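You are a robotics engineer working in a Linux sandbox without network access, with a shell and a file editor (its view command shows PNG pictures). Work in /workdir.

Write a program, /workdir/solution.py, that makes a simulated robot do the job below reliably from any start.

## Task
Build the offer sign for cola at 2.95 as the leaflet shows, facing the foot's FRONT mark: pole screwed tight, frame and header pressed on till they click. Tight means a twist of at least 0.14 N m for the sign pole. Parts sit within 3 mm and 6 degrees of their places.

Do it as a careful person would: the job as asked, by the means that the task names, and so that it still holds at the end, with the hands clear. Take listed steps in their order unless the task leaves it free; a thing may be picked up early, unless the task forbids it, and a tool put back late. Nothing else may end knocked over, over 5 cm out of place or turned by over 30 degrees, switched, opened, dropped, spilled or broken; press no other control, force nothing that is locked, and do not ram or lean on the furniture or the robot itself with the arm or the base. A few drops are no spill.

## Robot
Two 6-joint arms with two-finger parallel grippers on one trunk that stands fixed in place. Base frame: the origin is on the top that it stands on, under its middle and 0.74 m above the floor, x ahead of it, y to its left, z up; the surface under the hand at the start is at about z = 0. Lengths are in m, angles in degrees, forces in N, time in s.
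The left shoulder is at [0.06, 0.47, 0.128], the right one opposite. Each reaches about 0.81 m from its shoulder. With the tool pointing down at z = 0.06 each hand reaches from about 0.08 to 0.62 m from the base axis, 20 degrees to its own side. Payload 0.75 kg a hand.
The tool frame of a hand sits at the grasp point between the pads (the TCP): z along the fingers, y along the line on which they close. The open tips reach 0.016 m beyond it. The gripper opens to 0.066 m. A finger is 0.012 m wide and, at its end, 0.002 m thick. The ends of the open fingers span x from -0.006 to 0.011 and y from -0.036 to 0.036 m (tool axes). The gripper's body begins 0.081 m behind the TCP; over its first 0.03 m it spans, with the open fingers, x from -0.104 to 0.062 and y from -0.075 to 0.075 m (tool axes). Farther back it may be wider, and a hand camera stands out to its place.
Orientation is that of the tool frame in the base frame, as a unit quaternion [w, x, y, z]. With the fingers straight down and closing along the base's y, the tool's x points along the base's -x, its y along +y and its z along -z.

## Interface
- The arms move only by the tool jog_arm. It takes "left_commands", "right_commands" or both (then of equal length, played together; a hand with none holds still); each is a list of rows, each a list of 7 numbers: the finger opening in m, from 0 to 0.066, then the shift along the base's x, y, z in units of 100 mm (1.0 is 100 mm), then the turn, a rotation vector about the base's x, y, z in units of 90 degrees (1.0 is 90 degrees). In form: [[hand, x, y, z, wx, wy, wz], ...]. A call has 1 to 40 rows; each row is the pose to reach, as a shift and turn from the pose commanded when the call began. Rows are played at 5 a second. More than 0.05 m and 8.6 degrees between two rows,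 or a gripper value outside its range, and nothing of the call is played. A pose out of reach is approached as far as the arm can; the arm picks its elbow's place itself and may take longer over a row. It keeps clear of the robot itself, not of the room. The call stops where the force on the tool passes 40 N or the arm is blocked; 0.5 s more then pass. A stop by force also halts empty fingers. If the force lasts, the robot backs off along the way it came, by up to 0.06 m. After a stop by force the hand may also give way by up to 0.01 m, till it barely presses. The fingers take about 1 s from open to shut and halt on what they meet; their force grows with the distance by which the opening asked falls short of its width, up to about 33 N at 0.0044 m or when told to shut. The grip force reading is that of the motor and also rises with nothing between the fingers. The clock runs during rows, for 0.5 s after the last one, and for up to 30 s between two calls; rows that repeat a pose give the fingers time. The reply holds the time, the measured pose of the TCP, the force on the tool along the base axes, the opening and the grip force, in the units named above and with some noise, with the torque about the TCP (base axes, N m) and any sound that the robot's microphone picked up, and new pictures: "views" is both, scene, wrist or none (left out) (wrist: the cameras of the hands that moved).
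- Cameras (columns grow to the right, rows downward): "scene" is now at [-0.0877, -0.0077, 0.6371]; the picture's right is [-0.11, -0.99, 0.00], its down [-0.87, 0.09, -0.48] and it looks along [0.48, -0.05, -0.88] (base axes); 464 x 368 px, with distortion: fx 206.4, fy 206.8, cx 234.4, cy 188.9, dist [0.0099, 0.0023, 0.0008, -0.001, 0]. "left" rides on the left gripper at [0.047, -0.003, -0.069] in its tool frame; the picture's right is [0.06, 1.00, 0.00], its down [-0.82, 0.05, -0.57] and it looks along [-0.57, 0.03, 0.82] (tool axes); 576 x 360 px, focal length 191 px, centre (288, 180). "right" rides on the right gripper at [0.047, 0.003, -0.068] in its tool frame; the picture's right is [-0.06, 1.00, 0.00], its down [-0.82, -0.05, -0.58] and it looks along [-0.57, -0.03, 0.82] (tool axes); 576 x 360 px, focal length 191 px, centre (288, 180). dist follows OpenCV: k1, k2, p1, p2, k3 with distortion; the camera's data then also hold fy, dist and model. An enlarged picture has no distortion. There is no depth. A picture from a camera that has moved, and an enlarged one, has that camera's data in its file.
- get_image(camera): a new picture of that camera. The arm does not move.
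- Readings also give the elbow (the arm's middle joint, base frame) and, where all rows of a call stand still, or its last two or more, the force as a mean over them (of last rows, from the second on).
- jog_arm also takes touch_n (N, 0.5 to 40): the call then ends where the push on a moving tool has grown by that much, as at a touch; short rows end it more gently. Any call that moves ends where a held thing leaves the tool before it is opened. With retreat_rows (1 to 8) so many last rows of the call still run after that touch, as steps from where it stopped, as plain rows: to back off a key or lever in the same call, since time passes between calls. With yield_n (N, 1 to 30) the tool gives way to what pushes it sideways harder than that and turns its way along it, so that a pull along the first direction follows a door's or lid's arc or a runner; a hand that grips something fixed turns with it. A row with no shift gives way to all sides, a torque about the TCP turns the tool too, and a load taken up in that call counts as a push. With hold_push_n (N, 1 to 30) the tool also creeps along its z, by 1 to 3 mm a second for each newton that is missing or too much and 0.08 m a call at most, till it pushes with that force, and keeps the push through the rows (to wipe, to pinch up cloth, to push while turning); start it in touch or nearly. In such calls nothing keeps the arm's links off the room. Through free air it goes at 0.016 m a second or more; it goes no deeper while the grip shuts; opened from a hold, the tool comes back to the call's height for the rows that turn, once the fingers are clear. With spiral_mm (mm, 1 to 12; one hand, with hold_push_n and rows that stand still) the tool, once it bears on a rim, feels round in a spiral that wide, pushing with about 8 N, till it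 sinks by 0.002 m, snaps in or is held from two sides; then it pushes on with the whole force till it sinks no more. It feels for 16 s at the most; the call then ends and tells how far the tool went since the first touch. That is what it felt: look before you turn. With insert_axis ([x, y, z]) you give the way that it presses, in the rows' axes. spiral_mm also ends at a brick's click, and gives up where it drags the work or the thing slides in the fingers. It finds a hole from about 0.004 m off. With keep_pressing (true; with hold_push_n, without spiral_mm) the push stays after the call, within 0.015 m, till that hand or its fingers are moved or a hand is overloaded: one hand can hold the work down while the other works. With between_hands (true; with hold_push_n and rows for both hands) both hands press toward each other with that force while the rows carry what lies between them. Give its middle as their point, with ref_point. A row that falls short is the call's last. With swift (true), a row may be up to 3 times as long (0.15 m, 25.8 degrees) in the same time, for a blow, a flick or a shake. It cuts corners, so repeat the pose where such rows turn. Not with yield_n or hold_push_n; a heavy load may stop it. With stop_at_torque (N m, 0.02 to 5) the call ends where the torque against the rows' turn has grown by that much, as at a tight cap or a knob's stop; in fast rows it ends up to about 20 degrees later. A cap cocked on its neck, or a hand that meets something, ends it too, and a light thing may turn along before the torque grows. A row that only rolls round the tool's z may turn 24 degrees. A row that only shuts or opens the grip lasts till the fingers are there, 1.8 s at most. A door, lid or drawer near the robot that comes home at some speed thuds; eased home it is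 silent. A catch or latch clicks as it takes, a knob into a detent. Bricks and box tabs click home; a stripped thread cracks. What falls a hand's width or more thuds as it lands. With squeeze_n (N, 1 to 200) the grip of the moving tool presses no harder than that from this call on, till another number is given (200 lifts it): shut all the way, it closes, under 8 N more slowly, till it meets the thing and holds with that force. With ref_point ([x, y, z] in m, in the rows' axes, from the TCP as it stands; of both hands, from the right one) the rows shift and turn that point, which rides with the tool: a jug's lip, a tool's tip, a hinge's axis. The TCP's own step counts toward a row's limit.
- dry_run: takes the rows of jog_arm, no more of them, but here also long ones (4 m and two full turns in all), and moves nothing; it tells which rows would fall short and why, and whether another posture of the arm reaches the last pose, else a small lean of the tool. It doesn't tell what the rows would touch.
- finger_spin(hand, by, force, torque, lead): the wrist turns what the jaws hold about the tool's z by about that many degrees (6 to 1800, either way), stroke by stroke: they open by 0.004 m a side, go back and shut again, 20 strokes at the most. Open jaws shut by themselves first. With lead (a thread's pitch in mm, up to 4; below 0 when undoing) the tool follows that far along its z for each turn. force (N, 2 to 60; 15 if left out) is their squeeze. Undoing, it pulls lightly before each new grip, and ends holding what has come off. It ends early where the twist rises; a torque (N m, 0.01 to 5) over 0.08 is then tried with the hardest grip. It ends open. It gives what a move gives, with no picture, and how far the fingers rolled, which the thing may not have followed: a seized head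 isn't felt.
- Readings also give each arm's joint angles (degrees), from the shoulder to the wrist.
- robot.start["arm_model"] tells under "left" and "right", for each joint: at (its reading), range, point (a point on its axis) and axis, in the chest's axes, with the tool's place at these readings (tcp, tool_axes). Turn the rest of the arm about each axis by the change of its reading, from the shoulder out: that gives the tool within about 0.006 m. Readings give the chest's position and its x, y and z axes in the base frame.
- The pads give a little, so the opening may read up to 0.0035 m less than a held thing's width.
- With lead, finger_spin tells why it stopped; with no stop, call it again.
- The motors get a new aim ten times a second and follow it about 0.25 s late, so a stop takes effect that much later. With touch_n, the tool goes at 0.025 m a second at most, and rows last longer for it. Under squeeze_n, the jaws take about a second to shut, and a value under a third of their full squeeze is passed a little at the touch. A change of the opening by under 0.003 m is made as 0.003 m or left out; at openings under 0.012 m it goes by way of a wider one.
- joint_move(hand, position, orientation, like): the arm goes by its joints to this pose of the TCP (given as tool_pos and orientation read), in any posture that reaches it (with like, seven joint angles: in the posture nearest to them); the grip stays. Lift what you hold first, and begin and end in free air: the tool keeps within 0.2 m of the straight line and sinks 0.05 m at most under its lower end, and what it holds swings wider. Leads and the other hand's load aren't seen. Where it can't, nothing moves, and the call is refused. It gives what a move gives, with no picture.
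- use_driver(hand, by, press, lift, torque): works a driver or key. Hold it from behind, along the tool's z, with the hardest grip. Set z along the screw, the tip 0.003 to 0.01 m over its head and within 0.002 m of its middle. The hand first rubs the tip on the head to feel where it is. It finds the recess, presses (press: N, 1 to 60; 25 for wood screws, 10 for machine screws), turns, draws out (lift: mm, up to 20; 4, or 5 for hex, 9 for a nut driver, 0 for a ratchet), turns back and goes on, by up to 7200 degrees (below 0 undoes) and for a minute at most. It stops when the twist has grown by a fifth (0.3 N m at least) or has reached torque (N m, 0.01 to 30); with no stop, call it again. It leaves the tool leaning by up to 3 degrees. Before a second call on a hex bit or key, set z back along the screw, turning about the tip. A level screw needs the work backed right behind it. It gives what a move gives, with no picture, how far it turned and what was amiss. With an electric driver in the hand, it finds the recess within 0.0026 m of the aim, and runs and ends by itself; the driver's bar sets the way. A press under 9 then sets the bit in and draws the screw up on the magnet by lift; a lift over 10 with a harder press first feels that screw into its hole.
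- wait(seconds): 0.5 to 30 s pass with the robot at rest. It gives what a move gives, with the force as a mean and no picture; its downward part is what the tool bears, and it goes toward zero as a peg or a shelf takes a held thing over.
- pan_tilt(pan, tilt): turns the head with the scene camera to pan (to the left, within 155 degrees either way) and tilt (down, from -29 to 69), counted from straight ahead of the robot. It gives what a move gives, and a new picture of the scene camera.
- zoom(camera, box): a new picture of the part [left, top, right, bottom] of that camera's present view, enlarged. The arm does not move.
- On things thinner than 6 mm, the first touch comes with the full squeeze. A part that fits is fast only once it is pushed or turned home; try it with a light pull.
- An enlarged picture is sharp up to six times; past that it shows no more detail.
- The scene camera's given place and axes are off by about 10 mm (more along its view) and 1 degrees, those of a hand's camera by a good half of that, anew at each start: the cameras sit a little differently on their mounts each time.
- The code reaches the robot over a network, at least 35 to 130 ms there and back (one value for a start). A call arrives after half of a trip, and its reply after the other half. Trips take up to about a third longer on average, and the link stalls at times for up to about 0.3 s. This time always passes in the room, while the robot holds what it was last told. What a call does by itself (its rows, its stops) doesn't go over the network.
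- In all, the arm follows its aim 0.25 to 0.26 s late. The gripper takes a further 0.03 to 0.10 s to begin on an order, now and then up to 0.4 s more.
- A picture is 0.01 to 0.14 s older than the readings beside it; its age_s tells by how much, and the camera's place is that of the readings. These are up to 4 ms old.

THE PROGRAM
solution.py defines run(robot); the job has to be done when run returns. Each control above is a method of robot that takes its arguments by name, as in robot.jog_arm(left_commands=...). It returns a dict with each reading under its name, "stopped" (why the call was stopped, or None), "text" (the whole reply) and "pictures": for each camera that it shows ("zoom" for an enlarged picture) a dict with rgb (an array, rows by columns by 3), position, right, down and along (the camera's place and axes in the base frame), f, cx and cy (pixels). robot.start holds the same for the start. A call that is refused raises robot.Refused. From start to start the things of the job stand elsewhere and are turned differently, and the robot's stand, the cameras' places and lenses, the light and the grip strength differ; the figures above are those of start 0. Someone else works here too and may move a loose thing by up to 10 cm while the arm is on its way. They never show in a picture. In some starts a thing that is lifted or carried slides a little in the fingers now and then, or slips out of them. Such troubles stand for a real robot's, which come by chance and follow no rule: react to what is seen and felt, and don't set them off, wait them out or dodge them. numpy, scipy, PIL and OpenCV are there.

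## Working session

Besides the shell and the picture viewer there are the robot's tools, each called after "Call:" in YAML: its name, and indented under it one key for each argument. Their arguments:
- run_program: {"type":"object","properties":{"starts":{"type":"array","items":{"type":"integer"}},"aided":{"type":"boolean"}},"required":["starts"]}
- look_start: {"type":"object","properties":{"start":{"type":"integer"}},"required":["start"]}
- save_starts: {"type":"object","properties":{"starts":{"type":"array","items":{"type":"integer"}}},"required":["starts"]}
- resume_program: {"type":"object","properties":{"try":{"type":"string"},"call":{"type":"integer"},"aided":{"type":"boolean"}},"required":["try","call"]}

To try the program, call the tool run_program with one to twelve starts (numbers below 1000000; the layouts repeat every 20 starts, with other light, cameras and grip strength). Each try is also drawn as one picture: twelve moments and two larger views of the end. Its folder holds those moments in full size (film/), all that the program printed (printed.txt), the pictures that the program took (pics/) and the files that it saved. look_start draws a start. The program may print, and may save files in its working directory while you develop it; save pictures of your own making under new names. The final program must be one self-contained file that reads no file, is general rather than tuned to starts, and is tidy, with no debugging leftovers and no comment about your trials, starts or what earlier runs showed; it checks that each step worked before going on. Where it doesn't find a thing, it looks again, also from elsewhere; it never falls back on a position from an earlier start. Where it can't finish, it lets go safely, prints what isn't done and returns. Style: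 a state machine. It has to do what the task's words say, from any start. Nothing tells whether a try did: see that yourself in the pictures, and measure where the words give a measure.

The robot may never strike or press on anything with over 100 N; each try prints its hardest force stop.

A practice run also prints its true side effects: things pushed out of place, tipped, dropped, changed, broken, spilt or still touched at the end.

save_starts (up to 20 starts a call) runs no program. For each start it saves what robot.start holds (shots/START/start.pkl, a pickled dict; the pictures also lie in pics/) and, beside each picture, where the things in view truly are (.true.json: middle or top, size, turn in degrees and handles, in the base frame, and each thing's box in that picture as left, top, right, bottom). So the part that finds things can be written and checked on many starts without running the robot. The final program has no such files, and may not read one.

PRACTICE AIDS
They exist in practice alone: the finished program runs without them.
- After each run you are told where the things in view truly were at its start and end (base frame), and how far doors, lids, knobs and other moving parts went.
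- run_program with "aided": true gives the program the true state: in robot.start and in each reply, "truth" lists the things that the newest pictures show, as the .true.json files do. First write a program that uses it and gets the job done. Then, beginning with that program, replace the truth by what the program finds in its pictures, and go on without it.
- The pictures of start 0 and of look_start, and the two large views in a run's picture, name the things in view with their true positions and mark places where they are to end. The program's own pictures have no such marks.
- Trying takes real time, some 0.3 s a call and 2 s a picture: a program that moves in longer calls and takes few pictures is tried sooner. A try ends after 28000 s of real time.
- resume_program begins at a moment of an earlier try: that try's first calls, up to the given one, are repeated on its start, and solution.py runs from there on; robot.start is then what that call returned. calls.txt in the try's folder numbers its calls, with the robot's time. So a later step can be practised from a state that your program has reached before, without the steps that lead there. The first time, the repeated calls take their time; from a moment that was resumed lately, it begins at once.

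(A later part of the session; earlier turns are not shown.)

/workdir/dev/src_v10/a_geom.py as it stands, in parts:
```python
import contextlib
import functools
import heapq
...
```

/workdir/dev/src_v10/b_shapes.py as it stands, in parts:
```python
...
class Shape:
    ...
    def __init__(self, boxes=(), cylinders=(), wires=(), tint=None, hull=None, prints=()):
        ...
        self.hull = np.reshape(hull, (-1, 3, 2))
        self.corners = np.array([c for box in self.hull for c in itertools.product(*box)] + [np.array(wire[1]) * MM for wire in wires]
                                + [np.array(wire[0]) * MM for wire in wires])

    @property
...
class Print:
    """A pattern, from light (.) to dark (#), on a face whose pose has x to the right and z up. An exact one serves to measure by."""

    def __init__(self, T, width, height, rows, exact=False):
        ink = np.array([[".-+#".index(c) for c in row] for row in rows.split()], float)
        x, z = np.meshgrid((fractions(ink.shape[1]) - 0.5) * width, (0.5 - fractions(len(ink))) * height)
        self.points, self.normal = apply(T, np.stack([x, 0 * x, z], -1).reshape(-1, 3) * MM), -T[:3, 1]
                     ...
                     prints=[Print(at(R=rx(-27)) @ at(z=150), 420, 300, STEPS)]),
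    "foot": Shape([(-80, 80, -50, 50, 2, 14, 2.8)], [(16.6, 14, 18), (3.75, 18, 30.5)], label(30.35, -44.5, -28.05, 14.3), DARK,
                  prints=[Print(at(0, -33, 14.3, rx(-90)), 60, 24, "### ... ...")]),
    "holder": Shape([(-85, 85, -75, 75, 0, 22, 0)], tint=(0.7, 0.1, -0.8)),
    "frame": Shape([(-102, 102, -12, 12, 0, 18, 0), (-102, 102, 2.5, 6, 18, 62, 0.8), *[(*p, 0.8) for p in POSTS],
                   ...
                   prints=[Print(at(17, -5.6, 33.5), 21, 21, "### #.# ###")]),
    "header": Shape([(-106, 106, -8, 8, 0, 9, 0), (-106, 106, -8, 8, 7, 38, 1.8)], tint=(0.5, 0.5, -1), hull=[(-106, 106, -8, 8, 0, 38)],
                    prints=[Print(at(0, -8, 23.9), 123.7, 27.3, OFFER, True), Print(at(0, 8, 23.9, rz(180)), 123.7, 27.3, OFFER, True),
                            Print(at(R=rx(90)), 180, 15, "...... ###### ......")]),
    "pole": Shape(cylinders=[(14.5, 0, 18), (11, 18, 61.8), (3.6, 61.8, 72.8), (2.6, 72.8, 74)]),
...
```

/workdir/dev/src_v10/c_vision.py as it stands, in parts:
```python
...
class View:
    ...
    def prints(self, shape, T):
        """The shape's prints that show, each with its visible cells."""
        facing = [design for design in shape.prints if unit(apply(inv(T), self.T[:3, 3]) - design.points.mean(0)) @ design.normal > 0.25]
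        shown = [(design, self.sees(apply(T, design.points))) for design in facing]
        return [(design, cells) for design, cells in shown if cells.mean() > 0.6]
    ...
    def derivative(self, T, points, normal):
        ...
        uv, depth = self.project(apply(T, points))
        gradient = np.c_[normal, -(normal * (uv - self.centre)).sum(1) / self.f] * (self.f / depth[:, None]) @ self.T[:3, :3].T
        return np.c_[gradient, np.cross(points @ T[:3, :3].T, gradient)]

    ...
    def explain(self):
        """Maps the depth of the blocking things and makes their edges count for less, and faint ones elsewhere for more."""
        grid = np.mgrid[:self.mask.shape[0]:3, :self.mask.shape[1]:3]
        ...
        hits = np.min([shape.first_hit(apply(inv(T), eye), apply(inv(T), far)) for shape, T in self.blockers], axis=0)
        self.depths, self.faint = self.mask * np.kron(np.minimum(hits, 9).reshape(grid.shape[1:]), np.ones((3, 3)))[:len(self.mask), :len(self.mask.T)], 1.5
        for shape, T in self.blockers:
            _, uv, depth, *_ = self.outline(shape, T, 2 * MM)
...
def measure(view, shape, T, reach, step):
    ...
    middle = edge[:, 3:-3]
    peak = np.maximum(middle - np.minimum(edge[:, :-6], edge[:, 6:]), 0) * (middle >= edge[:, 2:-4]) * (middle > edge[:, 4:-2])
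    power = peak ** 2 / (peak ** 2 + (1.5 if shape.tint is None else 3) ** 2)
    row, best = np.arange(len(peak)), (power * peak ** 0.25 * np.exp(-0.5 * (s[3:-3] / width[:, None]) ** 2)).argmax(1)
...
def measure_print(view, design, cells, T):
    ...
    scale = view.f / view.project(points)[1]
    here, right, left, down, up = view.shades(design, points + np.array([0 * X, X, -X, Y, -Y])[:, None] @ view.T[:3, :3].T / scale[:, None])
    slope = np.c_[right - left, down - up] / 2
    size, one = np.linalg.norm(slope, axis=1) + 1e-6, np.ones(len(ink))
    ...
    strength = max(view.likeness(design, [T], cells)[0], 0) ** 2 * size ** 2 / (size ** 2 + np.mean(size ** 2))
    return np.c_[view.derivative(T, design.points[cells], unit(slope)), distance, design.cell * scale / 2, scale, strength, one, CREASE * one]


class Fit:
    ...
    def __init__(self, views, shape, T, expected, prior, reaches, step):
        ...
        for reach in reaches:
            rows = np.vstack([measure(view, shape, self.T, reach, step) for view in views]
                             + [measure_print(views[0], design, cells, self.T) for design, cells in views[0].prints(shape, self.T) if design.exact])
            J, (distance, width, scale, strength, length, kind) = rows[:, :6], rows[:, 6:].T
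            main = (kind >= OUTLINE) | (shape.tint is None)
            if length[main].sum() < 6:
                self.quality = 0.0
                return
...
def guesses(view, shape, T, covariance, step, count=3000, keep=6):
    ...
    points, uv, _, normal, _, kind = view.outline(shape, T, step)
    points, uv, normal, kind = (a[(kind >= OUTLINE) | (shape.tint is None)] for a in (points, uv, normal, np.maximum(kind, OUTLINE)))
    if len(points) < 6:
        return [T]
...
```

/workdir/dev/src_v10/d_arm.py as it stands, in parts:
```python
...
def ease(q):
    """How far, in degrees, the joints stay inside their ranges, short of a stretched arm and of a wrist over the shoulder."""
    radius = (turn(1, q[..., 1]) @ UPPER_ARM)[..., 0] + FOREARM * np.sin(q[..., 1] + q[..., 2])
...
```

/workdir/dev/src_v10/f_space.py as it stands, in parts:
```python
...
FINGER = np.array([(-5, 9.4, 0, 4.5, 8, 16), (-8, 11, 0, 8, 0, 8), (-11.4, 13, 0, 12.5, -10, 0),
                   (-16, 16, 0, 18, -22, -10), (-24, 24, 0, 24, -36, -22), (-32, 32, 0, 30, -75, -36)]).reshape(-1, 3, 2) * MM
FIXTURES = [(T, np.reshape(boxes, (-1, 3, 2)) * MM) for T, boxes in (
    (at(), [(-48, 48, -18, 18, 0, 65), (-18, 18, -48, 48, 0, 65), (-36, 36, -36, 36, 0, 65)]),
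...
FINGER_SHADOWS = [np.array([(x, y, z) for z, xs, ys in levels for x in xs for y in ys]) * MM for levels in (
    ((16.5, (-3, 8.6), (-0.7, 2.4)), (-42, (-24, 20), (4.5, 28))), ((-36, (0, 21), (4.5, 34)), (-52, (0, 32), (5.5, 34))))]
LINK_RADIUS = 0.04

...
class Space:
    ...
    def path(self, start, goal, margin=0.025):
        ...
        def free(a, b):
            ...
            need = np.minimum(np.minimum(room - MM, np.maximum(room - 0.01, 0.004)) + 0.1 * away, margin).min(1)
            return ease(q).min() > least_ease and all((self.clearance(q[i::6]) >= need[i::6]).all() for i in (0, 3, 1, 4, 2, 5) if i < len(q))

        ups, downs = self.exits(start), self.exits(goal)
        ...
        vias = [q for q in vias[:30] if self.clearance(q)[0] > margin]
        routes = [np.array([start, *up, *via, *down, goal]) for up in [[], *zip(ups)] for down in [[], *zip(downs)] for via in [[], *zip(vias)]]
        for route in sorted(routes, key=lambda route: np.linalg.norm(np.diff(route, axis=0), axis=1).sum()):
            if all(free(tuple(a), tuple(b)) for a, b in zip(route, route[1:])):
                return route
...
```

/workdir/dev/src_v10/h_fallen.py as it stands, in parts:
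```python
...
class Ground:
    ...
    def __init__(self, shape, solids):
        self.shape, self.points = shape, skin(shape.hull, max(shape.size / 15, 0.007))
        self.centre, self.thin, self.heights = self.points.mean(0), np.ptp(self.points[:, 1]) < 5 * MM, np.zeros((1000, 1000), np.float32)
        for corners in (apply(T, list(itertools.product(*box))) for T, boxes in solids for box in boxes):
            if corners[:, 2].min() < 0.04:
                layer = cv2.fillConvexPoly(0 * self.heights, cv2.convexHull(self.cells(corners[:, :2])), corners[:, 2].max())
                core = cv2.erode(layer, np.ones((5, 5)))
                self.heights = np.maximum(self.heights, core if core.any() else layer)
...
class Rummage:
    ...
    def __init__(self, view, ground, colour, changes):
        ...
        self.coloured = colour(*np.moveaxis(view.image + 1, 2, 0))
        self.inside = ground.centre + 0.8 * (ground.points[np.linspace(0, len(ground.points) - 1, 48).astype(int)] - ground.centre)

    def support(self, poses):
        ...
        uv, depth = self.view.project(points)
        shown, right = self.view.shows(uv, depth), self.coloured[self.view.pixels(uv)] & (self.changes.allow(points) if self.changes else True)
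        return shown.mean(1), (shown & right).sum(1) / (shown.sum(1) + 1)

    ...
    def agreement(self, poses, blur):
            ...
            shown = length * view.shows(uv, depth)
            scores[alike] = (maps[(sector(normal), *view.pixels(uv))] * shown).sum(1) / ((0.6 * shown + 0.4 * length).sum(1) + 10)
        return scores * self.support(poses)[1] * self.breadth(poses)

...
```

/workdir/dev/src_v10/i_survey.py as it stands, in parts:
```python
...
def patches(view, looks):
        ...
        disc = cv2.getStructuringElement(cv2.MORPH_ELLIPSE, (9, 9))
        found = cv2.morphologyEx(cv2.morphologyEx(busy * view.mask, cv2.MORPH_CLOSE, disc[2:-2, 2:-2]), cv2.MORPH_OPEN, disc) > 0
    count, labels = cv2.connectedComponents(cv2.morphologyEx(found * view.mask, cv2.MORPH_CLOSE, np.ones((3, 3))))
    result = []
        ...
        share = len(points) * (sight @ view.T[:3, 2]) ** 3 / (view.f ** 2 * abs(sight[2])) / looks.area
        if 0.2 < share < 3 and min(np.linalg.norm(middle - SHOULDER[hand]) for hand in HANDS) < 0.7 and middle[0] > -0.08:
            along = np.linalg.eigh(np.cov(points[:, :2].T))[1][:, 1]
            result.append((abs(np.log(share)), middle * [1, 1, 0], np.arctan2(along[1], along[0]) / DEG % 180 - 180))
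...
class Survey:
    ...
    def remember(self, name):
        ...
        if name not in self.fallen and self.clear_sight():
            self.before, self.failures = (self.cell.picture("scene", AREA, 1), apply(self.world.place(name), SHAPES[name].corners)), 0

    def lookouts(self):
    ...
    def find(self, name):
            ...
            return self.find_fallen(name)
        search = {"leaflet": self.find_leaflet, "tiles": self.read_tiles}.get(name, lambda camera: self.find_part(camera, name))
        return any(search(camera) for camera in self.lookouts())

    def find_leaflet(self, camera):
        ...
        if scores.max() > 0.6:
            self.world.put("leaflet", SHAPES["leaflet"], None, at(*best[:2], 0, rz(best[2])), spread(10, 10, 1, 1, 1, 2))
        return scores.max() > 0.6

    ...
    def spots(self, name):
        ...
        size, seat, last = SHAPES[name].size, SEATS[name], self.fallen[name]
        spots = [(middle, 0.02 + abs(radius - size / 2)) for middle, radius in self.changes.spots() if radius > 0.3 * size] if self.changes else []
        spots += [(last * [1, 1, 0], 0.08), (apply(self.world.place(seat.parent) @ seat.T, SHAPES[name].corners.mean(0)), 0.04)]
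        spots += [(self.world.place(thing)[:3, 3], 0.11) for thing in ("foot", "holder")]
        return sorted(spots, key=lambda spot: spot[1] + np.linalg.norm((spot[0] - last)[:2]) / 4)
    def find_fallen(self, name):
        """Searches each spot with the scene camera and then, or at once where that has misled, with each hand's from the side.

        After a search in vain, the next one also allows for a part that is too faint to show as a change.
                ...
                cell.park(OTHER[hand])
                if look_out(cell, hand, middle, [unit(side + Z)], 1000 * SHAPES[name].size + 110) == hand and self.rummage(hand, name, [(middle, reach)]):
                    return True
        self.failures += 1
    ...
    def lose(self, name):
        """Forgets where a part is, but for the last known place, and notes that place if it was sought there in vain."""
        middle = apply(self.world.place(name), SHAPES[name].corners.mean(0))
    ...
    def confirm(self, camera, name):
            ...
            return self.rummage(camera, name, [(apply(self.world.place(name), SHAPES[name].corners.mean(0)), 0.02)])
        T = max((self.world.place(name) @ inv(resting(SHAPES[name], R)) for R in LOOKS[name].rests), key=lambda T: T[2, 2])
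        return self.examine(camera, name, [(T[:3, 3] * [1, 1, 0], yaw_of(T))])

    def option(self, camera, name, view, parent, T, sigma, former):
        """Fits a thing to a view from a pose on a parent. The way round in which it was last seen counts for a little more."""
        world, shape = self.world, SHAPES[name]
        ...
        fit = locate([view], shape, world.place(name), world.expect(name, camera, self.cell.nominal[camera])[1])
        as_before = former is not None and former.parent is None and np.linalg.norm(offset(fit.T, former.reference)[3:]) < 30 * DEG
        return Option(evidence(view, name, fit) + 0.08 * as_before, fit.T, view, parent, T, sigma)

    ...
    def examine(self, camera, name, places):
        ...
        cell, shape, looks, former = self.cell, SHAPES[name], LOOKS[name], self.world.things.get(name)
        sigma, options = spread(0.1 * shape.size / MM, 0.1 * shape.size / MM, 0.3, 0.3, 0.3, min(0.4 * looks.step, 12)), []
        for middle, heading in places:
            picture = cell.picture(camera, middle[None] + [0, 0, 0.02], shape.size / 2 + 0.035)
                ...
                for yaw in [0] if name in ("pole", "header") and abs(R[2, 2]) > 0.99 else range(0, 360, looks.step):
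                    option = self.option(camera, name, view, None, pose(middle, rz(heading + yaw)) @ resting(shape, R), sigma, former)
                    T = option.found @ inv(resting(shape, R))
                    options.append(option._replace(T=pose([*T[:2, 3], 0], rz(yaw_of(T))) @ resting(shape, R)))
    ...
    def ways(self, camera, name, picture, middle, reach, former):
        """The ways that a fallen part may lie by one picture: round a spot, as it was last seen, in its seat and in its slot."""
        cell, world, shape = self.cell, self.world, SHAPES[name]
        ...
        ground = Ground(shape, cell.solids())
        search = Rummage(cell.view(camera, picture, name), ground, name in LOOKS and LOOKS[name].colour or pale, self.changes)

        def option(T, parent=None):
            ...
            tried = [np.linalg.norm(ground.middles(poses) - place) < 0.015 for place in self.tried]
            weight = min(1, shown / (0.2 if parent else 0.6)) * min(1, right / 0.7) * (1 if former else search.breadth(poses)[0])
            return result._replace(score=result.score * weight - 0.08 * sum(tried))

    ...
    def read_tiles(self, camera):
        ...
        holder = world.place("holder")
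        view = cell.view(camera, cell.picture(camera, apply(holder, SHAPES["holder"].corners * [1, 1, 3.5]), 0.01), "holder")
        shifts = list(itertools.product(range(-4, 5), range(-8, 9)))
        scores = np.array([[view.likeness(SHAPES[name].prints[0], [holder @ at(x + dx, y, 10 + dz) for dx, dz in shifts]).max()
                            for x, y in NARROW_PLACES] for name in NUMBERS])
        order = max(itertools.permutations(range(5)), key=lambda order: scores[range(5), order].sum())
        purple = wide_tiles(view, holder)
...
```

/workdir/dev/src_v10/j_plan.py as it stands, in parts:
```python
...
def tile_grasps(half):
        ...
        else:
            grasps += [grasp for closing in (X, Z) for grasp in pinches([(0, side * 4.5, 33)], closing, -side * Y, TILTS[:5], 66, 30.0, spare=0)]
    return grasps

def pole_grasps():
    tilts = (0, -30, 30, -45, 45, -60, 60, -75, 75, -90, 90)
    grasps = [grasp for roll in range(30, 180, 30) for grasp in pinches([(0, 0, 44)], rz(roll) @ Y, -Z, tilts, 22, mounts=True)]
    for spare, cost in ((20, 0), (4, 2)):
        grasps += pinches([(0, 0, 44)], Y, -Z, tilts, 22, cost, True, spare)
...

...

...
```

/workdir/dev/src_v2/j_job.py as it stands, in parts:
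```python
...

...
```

```bash
cd /workdir && cp -r src dev/src_v11 && cat > /tmp/e.py <<'E'
exec(open('dev/ed.py').read())
sub('src/a_geom.py',('import contextlib\n','''"""Builds the offer sign for cola at 2.95.

The parts go on in the leaflet's order: pole, frame, the four tiles and the header. Job is the state machine.
It finds things by fitting their shapes to pictures (Survey), keeps their poses and the arms' errors in one
Kalman filter (World), chooses hands and grasps (Planner) and moves by true poses (Cell). While one hand puts
a part in, the other one's camera watches from the side.
"""

import contextlib
'''))
sub('src/b_shapes.py',
('''        self.corners = np.array([c for box in self.hull for c in itertools.product(*box)] + [np.array(wire[1]) * MM for wire in wires]
                                + [np.array(wire[0]) * MM for wire in wires])
''','''        ends = [np.array(wire[end]) * MM for end in (1, 0) for wire in wires]
        self.corners = np.array([c for box in self.hull for c in itertools.product(*box)] + ends)
'''),
('''    """A pattern, from light (.) to dark (#), on a face whose pose has x to the right and z up. An exact one serves to measure by."""
''','''    """A pattern, from light (.) to dark (#), on a face whose pose has x to the right and z up.

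    An exact one serves to measure by.
    """
'''),
('''(3.75, 18, 30.5)], label(30.35, -44.5, -28.05, 14.3), DARK,
''','''(3.75, 18, 30.5)],
                  wires=label(30.35, -44.5, -28.05, 14.3), tint=DARK,
'''),
('''(-106, 106, -8, 8, 7, 38, 1.8)], tint=(0.5, 0.5, -1), hull=[(-106, 106, -8, 8, 0, 38)],
''','''(-106, 106, -8, 8, 7, 38, 1.8)],
                    tint=(0.5, 0.5, -1), hull=[(-106, 106, -8, 8, 0, 38)],
'''))
sub('src/c_vision.py',
('''        facing = [design for design in shape.prints if unit(apply(inv(T), self.T[:3, 3]) - design.points.mean(0)) @ design.normal > 0.25]
''','''        eye = apply(inv(T), self.T[:3, 3])
        facing = [design for design in shape.prints if unit(eye - design.points.mean(0)) @ design.normal > 0.25]
'''),
('''        gradient = np.c_[normal, -(normal * (uv - self.centre)).sum(1) / self.f] * (self.f / depth[:, None]) @ self.T[:3, :3].T
''','''        across = np.c_[normal, -(normal * (uv - self.centre)).sum(1) / self.f]
        gradient = across * (self.f / depth[:, None]) @ self.T[:3, :3].T
'''),
('''"""Maps the depth of the blocking things and makes their edges count for less, and faint ones elsewhere for more."""''',
 '''"""Maps the depth of the blocking things. Their edges then count for less, faint ones elsewhere for more."""'''),
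('''        self.depths, self.faint = self.mask * np.kron(np.minimum(hits, 9).reshape(grid.shape[1:]), np.ones((3, 3)))[:len(self.mask), :len(self.mask.T)], 1.5
''','''        depths = np.kron(np.minimum(hits, 9).reshape(grid.shape[1:]), np.ones((3, 3)))
        self.depths, self.faint = self.mask * depths[:len(self.mask), :len(self.mask.T)], 1.5
'''),
('''    peak = np.maximum(middle - np.minimum(edge[:, :-6], edge[:, 6:]), 0) * (middle >= edge[:, 2:-4]) * (middle > edge[:, 4:-2])
''','''    crest = (middle >= edge[:, 2:-4]) & (middle > edge[:, 4:-2])
    peak = np.maximum(middle - np.minimum(edge[:, :-6], edge[:, 6:]), 0) * crest
'''),
('''    here, right, left, down, up = view.shades(design, points + np.array([0 * X, X, -X, Y, -Y])[:, None] @ view.T[:3, :3].T / scale[:, None])
''','''    neighbours = np.array([0 * X, X, -X, Y, -Y])[:, None] @ view.T[:3, :3].T / scale[:, None]
    here, right, left, down, up = view.shades(design, points + neighbours)
'''),
('''    return np.c_[view.derivative(T, design.points[cells], unit(slope)), distance, design.cell * scale / 2, scale, strength, one, CREASE * one]
''','''    J = view.derivative(T, design.points[cells], unit(slope))
    return np.c_[J, distance, design.cell * scale / 2, scale, strength, one, CREASE * one]
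'''),
('''            rows = np.vstack([measure(view, shape, self.T, reach, step) for view in views]
                             + [measure_print(views[0], design, cells, self.T) for design, cells in views[0].prints(shape, self.T) if design.exact])
''','''            exact = [(design, cells) for design, cells in views[0].prints(shape, self.T) if design.exact]
            rows = np.vstack([measure(view, shape, self.T, reach, step) for view in views]
                             + [measure_print(views[0], design, cells, self.T) for design, cells in exact])
'''),
('''    points, uv, normal, kind = (a[(kind >= OUTLINE) | (shape.tint is None)] for a in (points, uv, normal, np.maximum(kind, OUTLINE)))
''','''    main = (kind >= OUTLINE) | (shape.tint is None)
    points, uv, normal, kind = (a[main] for a in (points, uv, normal, np.maximum(kind, OUTLINE)))
'''))
sub('src/d_arm.py',
('''"""How far, in degrees, the joints stay inside their ranges, short of a stretched arm and of a wrist over the shoulder."""''',
 '''"""How many degrees the joints keep from their limits, from a stretched arm and from a wrist over the shoulder."""'''))
sub('src/e_world.py',
('''ZERO_ERROR = np.array([0.8, 0.8, 0.8, 2.5, 2.5, 3]) * DEG
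''','''ZERO_ERROR = np.array([0.8, 0.8, 0.8, 2.5, 2.5, 3]) * DEG
ZERO_DRIFT = np.array([0.15, 0.2, 0.2, 0.5, 0.5, 0.3]) * DEG
'''),
('(np.array([0.15, 0.2, 0.2, 0.5, 0.5, 0.3]) * DEG) ** 2 * min','ZERO_DRIFT ** 2 * min'),
('''class Thing:
''','''class Thing:
    """A shape, what it rides on, its reference pose there, and its six places in the filter's state."""

'''))
sub('src/f_space.py',
('''(-24, 24, 0, 24, -36, -22), (-32, 32, 0, 30, -75, -36)]).reshape''','''(-24, 24, 0, 24, -36, -22),
                   (-32, 32, 0, 30, -75, -36)]).reshape'''),
('''(4.5, 28))), ((-36,''','''(4.5, 28))),
    ((-36,'''),
('''            return ease(q).min() > least_ease and all((self.clearance(q[i::6]) >= need[i::6]).all() for i in (0, 3, 1, 4, 2, 5) if i < len(q))
''','''            clear = ((self.clearance(q[i::6]) >= need[i::6]).all() for i in (0, 3, 1, 4, 2, 5) if i < len(q))
            return ease(q).min() > least_ease and all(clear)
'''),
('''        routes = [np.array([start, *up, *via, *down, goal]) for up in [[], *zip(ups)] for down in [[], *zip(downs)] for via in [[], *zip(vias)]]
''','''        routes = [np.array([start, *up, *via, *down, goal])
                  for up in [[], *zip(ups)] for down in [[], *zip(downs)] for via in [[], *zip(vias)]]
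'''))
sub('src/g_cell.py',
('''"""The errors that a fit is prone to: along the line of sight, and in the plane of a flat part that is seen edge on."""''',
 '''"""The errors that a fit is prone to: along the line of sight, and in the plane of a flat part seen edge on."""'''),
('''STIFFNESS = ''','''ROW_UNITS = np.repeat([0.1, np.pi / 2], 3)
STIFFNESS = '''),
(' / np.repeat([0.1, np.pi / 2], 3))] for T in part]',' / ROW_UNITS)] for T in part]'),
('''        self.lead[hand] = np.clip(self.lead[hand] + gain * (joints_for(hand, T) - self.posture(hand)), -5 * DEG, 5 * DEG)
''','''        miss = joints_for(hand, T) - self.posture(hand)
        self.lead[hand] = np.clip(self.lead[hand] + gain * miss, -5 * DEG, 5 * DEG)
'''),
('''        solids = self.solids() + self.arm(other) + [(world.place(name), SHAPES[name].hull) for name in world.carried(other)]
        return Space(hand, np.vstack([hand_points(self.width(hand)), *load]), solids)
''','''        held = [(world.place(name), SHAPES[name].hull) for name in world.carried(other)]
        return Space(hand, np.vstack([hand_points(self.width(hand)), *load]), self.solids() + self.arm(other) + held)
'''),
('''        return self.call("zoom", camera=camera, box=[*map(float, middle - half), *map(float, middle + half)])["pictures"]["zoom"]
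''','''        box = [*map(float, middle - half), *map(float, middle + half)]
        return self.call("zoom", camera=camera, box=box)["pictures"]["zoom"]
'''),
('''                    blockers.append((Convex((shadow + [0, self.grasp[camera].width / 2 + MM, 0]) * [1, side, 1]), world.place(camera)))
''','''                    finger = Convex((shadow + [0, self.grasp[camera].width / 2 + MM, 0]) * [1, side, 1])
                    blockers.append((finger, world.place(camera)))
'''),
('''"""The quality that a fit needs: less for the foot where a hand has a free view, more for the faint pole where it is sought widely."""''',
 '''"""The quality that a fit needs: less for the foot in a free view, more for the faint pole in a wide search."""'''),
('''        pictures = [picture for picture in pictures if picture is not None]
        return [name for name in names if pictures and
                self.absorb(camera, name, [self.view(camera, picture, name) for picture in pictures], self.bar(camera, name))]
''','''        found = []
        for name in names:
            views = [self.view(camera, picture, name) for picture in pictures if picture is not None]
            if views and self.absorb(camera, name, views, self.bar(camera, name)):
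                found.append(name)
        return found
'''),
('''"""Where a part may have got to unnoticed: a pose on its parent, the spread round it, and the quality that proves it."""''',
 '''"""Where a part may have got to unnoticed: pose on its parent, spread, and the quality that proves it."""'''),
('''        return [(thing.reference, SLIP, 0.45)] + [(PAD @ at(R=ry(twist)) @ inv(PAD) @ thing.reference, SLIP, 0.7) for twist in twists]
''','''        swung = [PAD @ at(R=ry(twist)) @ inv(PAD) @ thing.reference for twist in twists]
        return [(thing.reference, SLIP, 0.45)] + [(T, SLIP, 0.7) for T in swung]
'''),
('''        self.world.put(hand + " fingers", fingers(self.width(hand)), hand, np.eye(4), spread(0.3, 0.2, 0.3, 0.3, 0.3, 0.2))
        return bool(self.sight(hand, [hand + " fingers"]))
''','''        name = hand + " fingers"
        self.world.put(name, fingers(self.width(hand)), hand, np.eye(4), spread(0.3, 0.2, 0.3, 0.3, 0.3, 0.2))
        self.sight(hand, [name])
'''))
sub('src/h_fallen.py',
('''        self.centre, self.thin, self.heights = self.points.mean(0), np.ptp(self.points[:, 1]) < 5 * MM, np.zeros((1000, 1000), np.float32)
''','''        self.centre, self.thin = self.points.mean(0), np.ptp(self.points[:, 1]) < 5 * MM
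        self.heights = np.zeros((1000, 1000), np.float32)
'''),
('''                layer = cv2.fillConvexPoly(0 * self.heights, cv2.convexHull(self.cells(corners[:, :2])), corners[:, 2].max())
''','''                outline = cv2.convexHull(self.cells(corners[:, :2]))
                layer = cv2.fillConvexPoly(0 * self.heights, outline, corners[:, 2].max())
'''),
('''        self.inside = ground.centre + 0.8 * (ground.points[np.linspace(0, len(ground.points) - 1, 48).astype(int)] - ground.centre)
''','''        samples = ground.points[np.linspace(0, len(ground.points) - 1, 48).astype(int)]
        self.inside = ground.centre + 0.8 * (samples - ground.centre)
'''),
('''        shown, right = self.view.shows(uv, depth), self.coloured[self.view.pixels(uv)] & (self.changes.allow(points) if self.changes else True)
''','''        shown = self.view.shows(uv, depth)
        right = self.coloured[self.view.pixels(uv)] & (self.changes.allow(points) if self.changes else True)
'''),
('''            scores[alike] = (maps[(sector(normal), *view.pixels(uv))] * shown).sum(1) / ((0.6 * shown + 0.4 * length).sum(1) + 10)
''','''            matched = maps[(sector(normal), *view.pixels(uv))] * shown
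            scores[alike] = matched.sum(1) / ((0.6 * shown + 0.4 * length).sum(1) + 10)
'''))
sub('src/i_survey.py',
('''        found = cv2.morphologyEx(cv2.morphologyEx(busy * view.mask, cv2.MORPH_CLOSE, disc[2:-2, 2:-2]), cv2.MORPH_OPEN, disc) > 0
''','''        closed = cv2.morphologyEx(busy * view.mask, cv2.MORPH_CLOSE, disc[2:-2, 2:-2])
        found = cv2.morphologyEx(closed, cv2.MORPH_OPEN, disc) > 0
'''),
('''        if 0.2 < share < 3 and min(np.linalg.norm(middle - SHOULDER[hand]) for hand in HANDS) < 0.7 and middle[0] > -0.08:
''','''        in_reach = min(np.linalg.norm(middle - SHOULDER[hand]) for hand in HANDS) < 0.7 and middle[0] > -0.08
        if 0.2 < share < 3 and in_reach:
'''),
('''            self.before, self.failures = (self.cell.picture("scene", AREA, 1), apply(self.world.place(name), SHAPES[name].corners)), 0
''','''            self.before = self.cell.picture("scene", AREA, 1), apply(self.world.place(name), SHAPES[name].corners)
            self.failures = 0
'''),
('''        search = {"leaflet": self.find_leaflet, "tiles": self.read_tiles}.get(name, lambda camera: self.find_part(camera, name))
''','''        special = {"leaflet": self.find_leaflet, "tiles": self.read_tiles}
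        search = special.get(name, lambda camera: self.find_part(camera, name))
'''),
('''            self.world.put("leaflet", SHAPES["leaflet"], None, at(*best[:2], 0, rz(best[2])), spread(10, 10, 1, 1, 1, 2))
''','''            T = at(*best[:2], 0, rz(best[2]))
            self.world.put("leaflet", SHAPES["leaflet"], None, T, spread(10, 10, 1, 1, 1, 2))
'''),
('''        spots = [(middle, 0.02 + abs(radius - size / 2)) for middle, radius in self.changes.spots() if radius > 0.3 * size] if self.changes else []
        spots += [(last * [1, 1, 0], 0.08), (apply(self.world.place(seat.parent) @ seat.T, SHAPES[name].corners.mean(0)), 0.04)]
''','''        changed = self.changes.spots() if self.changes else []
        seated = apply(self.world.place(seat.parent) @ seat.T, SHAPES[name].corners.mean(0))
        spots = [(middle, 0.02 + abs(radius - size / 2)) for middle, radius in changed if radius > 0.3 * size]
        spots += [(last * [1, 1, 0], 0.08), (seated, 0.04)]
'''),
('''"""Searches each spot with the scene camera and then, or at once where that has misled, with each hand's from the side.
''','''"""Searches each spot with the scene camera, unless that has just misled, and then with each hand's camera.
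'''),
('''                if look_out(cell, hand, middle, [unit(side + Z)], 1000 * SHAPES[name].size + 110) == hand and self.rummage(hand, name, [(middle, reach)]):
''','''                camera = look_out(cell, hand, middle, [unit(side + Z)], 1000 * SHAPES[name].size + 110)
                if camera == hand and self.rummage(hand, name, [(middle, reach)]):
'''),
('''"""Forgets where a part is, but for the last known place, and notes that place if it was sought there in vain."""''',
 '''"""Forgets where a part is, but for its last known place and those where it was sought in vain."""'''),
('''        T = max((self.world.place(name) @ inv(resting(SHAPES[name], R)) for R in LOOKS[name].rests), key=lambda T: T[2, 2])
''','''        bases = [self.world.place(name) @ inv(resting(SHAPES[name], R)) for R in LOOKS[name].rests]
        T = max(bases, key=lambda T: T[2, 2])
'''),
('''"""Fits a thing to a view from a pose on a parent. The way round in which it was last seen counts for a little more."""''',
 '''"""Fits a thing to a view from a pose on a parent. Its former way round counts for a little more."""'''),
('''        as_before = former is not None and former.parent is None and np.linalg.norm(offset(fit.T, former.reference)[3:]) < 30 * DEG
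''','''        loose = former is not None and former.parent is None
        as_before = loose and np.linalg.norm(offset(fit.T, former.reference)[3:]) < 30 * DEG
'''),
('''        sigma, options = spread(0.1 * shape.size / MM, 0.1 * shape.size / MM, 0.3, 0.3, 0.3, min(0.4 * looks.step, 12)), []
''','''        sigma = spread(0.1 * shape.size / MM, 0.1 * shape.size / MM, 0.3, 0.3, 0.3, min(0.4 * looks.step, 12))
        options = []
'''),
('''                    option = self.option(camera, name, view, None, pose(middle, rz(heading + yaw)) @ resting(shape, R), sigma, former)
''','''                    guess = pose(middle, rz(heading + yaw)) @ resting(shape, R)
                    option = self.option(camera, name, view, None, guess, sigma, former)
'''),
('''"""The ways that a fallen part may lie by one picture: round a spot, as it was last seen, in its seat and in its slot."""''',
 '''"""How a fallen part may lie by one picture: round a spot, as last seen, in its seat and in its slot."""'''),
('''        search = Rummage(cell.view(camera, picture, name), ground, name in LOOKS and LOOKS[name].colour or pale, self.changes)
''','''        colour = name in LOOKS and LOOKS[name].colour or pale
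        search = Rummage(cell.view(camera, picture, name), ground, colour, self.changes)
'''),
('''            weight = min(1, shown / (0.2 if parent else 0.6)) * min(1, right / 0.7) * (1 if former else search.breadth(poses)[0])
''','''            breadth = 1 if former else search.breadth(poses)[0]
            weight = min(1, shown / (0.2 if parent else 0.6)) * min(1, right / 0.7) * breadth
'''),
('''        view = cell.view(camera, cell.picture(camera, apply(holder, SHAPES["holder"].corners * [1, 1, 3.5]), 0.01), "holder")
        shifts = list(itertools.product(range(-4, 5), range(-8, 9)))
        scores = np.array([[view.likeness(SHAPES[name].prints[0], [holder @ at(x + dx, y, 10 + dz) for dx, dz in shifts]).max()
                            for x, y in NARROW_PLACES] for name in NUMBERS])
''','''        picture = cell.picture(camera, apply(holder, SHAPES["holder"].corners * [1, 1, 3.5]), 0.01)
        view, shifts = cell.view(camera, picture, "holder"), list(itertools.product(range(-4, 5), range(-8, 9)))
        tries = [[holder @ at(x + dx, y, 10 + dz) for dx, dz in shifts] for x, y in NARROW_PLACES]
        scores = np.array([[view.likeness(SHAPES[name].prints[0], poses).max() for poses in tries] for name in NUMBERS])
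'''))
sub('src/j_plan.py',
('''            grasps += [grasp for closing in (X, Z) for grasp in pinches([(0, side * 4.5, 33)], closing, -side * Y, TILTS[:5], 66, 30.0, spare=0)]
''','''            for closing in (X, Z):
                grasps += pinches([(0, side * 4.5, 33)], closing, -side * Y, TILTS[:5], 66, 30.0, spare=0)
'''),
('''    grasps = [grasp for roll in range(30, 180, 30) for grasp in pinches([(0, 0, 44)], rz(roll) @ Y, -Z, tilts, 22, mounts=True)]
''','''    grasps = []
    for roll in range(30, 180, 30):
        grasps += pinches([(0, 0, 44)], rz(roll) @ Y, -Z, tilts, 22, mounts=True)
'''),
('''        grasps += pinches([(0, 0, 9)], Y, X, TILTS[:3], 29, cost, False, spare) + pinches([(0, 0, 9)], Y, -X, TILTS[:3], 29, cost, False, spare)
''','''        for pointing in (X, -X):
            grasps += pinches([(0, 0, 9)], Y, pointing, TILTS[:3], 29, cost, False, spare)
'''),
('''               + [grasp for side in (1, -1)
                  for grasp in pinches([(x, side * 3.5, 19) for x in (-65, -45, 45, 65)], Z, -side * Y, TILTS[:5], 38, 0.5)]),
''','''               + pinches([(x, 3.5, 19) for x in (-65, -45, 45, 65)], Z, -Y, TILTS[:5], 38, 0.5)
               + pinches([(x, -3.5, 19) for x in (-65, -45, 45, 65)], Z, Y, TILTS[:5], 38, 0.5)),
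'''),
('''        for (a, b), (grasp, other) in zip(((giver, taker), (taker, giver)), ((first, second), (second, first))):
            if gap(apply(tools[a], hand''','''        for hand, grasp, other in ((giver, first, second), (taker, second, first)):
            if gap(apply(tools[hand], hand'''),
('''        for i in np.argsort(-easy)[:60]:
            load = apply(T[i], skin(SHAPES[self.name].hull, 0.02))
            if easy[i] > 10 and gap(load, self.solids) > 0.04 and all(
                    Space(hand, hand_points(0.04), self.solids).clearance(q[hand][i]).min() > 0.035 and
                    Space(hand, PALM_SKIN, arm_boxes(OTHER[hand], q[OTHER[hand]][i, 0], 0.04)[1:]).clearance(q[hand][i]).min() > 0.035
                    for hand in HANDS):
                return T[i]
''','''
        def has_room(hand, i):
            other = arm_boxes(OTHER[hand], q[OTHER[hand]][i, 0], 0.04)[1:]
            spaces = Space(hand, hand_points(0.04), self.solids), Space(hand, PALM_SKIN, other)
            return all(space.clearance(q[hand][i]).min() > 0.035 for space in spaces)

        for i in np.argsort(-easy)[:60]:
            load = apply(T[i], skin(SHAPES[self.name].hull, 0.02))
            if easy[i] > 10 and gap(load, self.solids) > 0.04 and all(has_room(hand, i) for hand in HANDS):
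                return T[i]
'''),
('''        """The cheapest chain of holds (hand, grasp number) from a first one, by hand-overs to those of takes, to one that mounts, or None."""
''','''        """The cheapest chain of holds (hand, grasp number) from a first one to one that mounts, or None.

        The part passes from hold to hold by hand-overs, in which it is taken with the grasps of takes.
        """
'''),
('''"""The level shifts that take a lying part to the most open places without rubbing on anything, each with its cost."""''',
 '''"""The level shifts that take a lying part to the most open places without rubbing, each with its cost."""'''),
('''        free = gap(points + shifts[:, None] * fractions(12)[:, None, None, None], self.solids, 0.01).min(0) > min(gap(points, self.solids), 0) - MM
        costs = 15 * np.linalg.norm(shifts, axis=1) - 60 * gap(ends[:, None] + np.outer((0.03, 0.08, 0.13), Z), self.solids, 0.1)
''','''        swept = points + shifts[:, None] * fractions(12)[:, None, None, None]
        free = gap(swept, self.solids, 0.01).min(0) > min(gap(points, self.solids), 0) - MM
        headroom = gap(ends[:, None] + np.outer((0.03, 0.08, 0.13), Z), self.solids, 0.1)
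        costs = 15 * np.linalg.norm(shifts, axis=1) - 60 * headroom
'''),
('''"""The step in which shut fingertips, set on top of a lying part, draw it out into the open; None if there is none."""''',
 '''"""The step in which shut fingertips, set on top of a lying part, draw it out into the open, or None."""'''),
('''    """Sets a hand where it sees a point as nearly as it can from one of these sides, and gives its camera; else the scene camera stands in."""
''','''    """Sets a hand where it sees a point as nearly as it can from one of these sides, and gives its camera.

    Where the hand has no such place, the scene camera stands in.
    """
'''),
('''    T = np.array([pose((x, y, height), rz(yaw) @ R) for x, y, yaw in RANDOM.uniform((0.1, -0.45, -180), (0.45, 0.45, 180), (400, 3))])
''','''    places = RANDOM.uniform((0.1, -0.45, -180), (0.45, 0.45, 180), (400, 3))
    T = np.array([pose((x, y, height), rz(yaw) @ R) for x, y, yaw in places])
'''))
sub('src/k_job.py',
('''    """The state machine: each state is a method that gives the name of the next one."""
''','''    """The state machine: each state is a method that gives the name of the next one.

    calibrate -> survey -> choose, which plans the next step for the part in turn:
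        pick, drag or hand_over till the part is held as it goes on, then mount -> press,
        screw for the pole, and check; finish when every part has passed its check.
    A setback in any state leads to recover, and too many of them to give_up.
    """
'''),
('''        self.step, self.watcher, self.setbacks, self.choices, self.amiss, self.unread = None, "scene", [], 0, False, False
''','''        self.step, self.watcher, self.setbacks, self.choices = None, "scene", [], 0
        self.amiss = False  # the part is on its seat, but perhaps not home
        self.unread = False  # it is not known which way round the tile is
'''),
('''        """Takes the part to the bottom of its seat, presses it home, squares it and lets go. One that is amiss is pressed anew."""
''','''        """Takes the part to the bottom of its seat, presses it home (anew if it is amiss), squares it and lets go."""
'''),
('''            stopped = cell.roll(hand, 45, 1.5, stop_at_torque=TIGHT) if snug else cell.roll(hand, last - first, 12, stop_at_torque=0.14)
''','''            stroke, pace, torque = (45, 1.5, TIGHT) if snug else (last - first, 12, SNUG)
            stopped = cell.roll(hand, stroke, pace, stop_at_torque=torque)
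'''),
('TIGHT = 0.24\n','SNUG, TIGHT = 0.14, 0.24\n'),
('''    def screw(self):
''','''    def screw(self):
        """Turns the pole by its collar, stroke by stroke, till it is snug, and then slowly till it is tight."""
'''),
('''"""Gets the fingers round a lying tile as wide as they open: one pushes it along, and the other comes down just past it."""''',
 '''"""Gets the fingers round a lying tile as wide as they open: one pushes it, the other comes down past it."""'''),
('''        zone = np.array(list(itertools.product((-seat.reach, seat.reach), (-10, 10), (seat.entry - 10, seat.entry + 20)))) * MM
''','''        box = (-seat.reach, seat.reach), (-10, 10), (seat.entry - 10, seat.entry + 20)
        zone = np.array(list(itertools.product(*box))) * MM
'''),
('''        parent = self.world.place("foot") @ SEATS["frame"].T if self.part == "header" else self.world.place(self.seat.parent)
        return parent @ self.step.T
''','''        if self.part == "header":
            return self.world.place("foot") @ SEATS["frame"].T @ self.step.T
        return self.world.place(self.seat.parent) @ self.step.T
'''),
('''"""Takes the push off a part that stands on the rim of its seat; the slightest stir may still let it slip home."""''',
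 '''"""Takes the push off a part that stands on the rim of its seat; that stir may still let it slip home."""'''),
('''        return self.world.place(self.seat.parent) @ at(*aside, height) @ self.step.T @ inv(self.world.relative(self.part))
''','''        world = self.world
        return world.place(self.seat.parent) @ at(*aside, height) @ self.step.T @ inv(world.relative(self.part))
'''),
('''            near = self.cell.is_at(self.step.hand, self.over_seat(height, aside), 3 * ALIGNED, self.world.relative(self.part))
''','''            T = self.over_seat(height, aside)
            near = self.cell.is_at(self.step.hand, T, 3 * ALIGNED, self.world.relative(self.part))
'''))
E
python3 /tmp/e.py && awk 'length>120 {print FILENAME":"FNR": "$0}' src/*.py
```

```text
src/b_shapes.py:221:                     prints=[Print(at(0, -8, 23.9), 123.7, 27.3, OFFER, True), Print(at(0, 8, 23.9, rz(180)), 123.7, 27.3, OFFER, True),
src/g_cell.py:112:                 self.call("joint_move", hand=hand, position=T[:3, 3].tolist(), orientation=[w, x, y, z], like=self.readings[hand + "_joint angles"])
src/h_fallen.py:80:         return np.vstack([self.settle(xy, R @ tumbled, (24, 24, 24, 12, 6, 3, 1.5)), self.settle(xy, R @ RANDOM.choice(FACES_DOWN, count), (3,))])
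src/j_plan.py:130:             if gap(apply(tools[hand], hand_points(grasp.opening)), [(other.T, hand_boxes(other.opening))]).min() < 0.012:
src/j_plan.py:204:             poses = [pose(share * shift) @ tool @ at(z=-back) for share, back in ((0, 0), (0, 45), (0, 90), (0.5, 0), (1, 0), (1, 45))]
src/j_plan.py:245:                   for heading in range(0, 360, 10) for dip in (20, 35, 50) for roll in (0, 180) for back in (distance, distance + 50)])
src/j_plan.py:269:         options += [(max(costs[i:j + 1]) - (j - i), hand, rolls[i], rolls[j]) for i in range(len(rolls)) for j in range(i + 2, len(rolls))]
```

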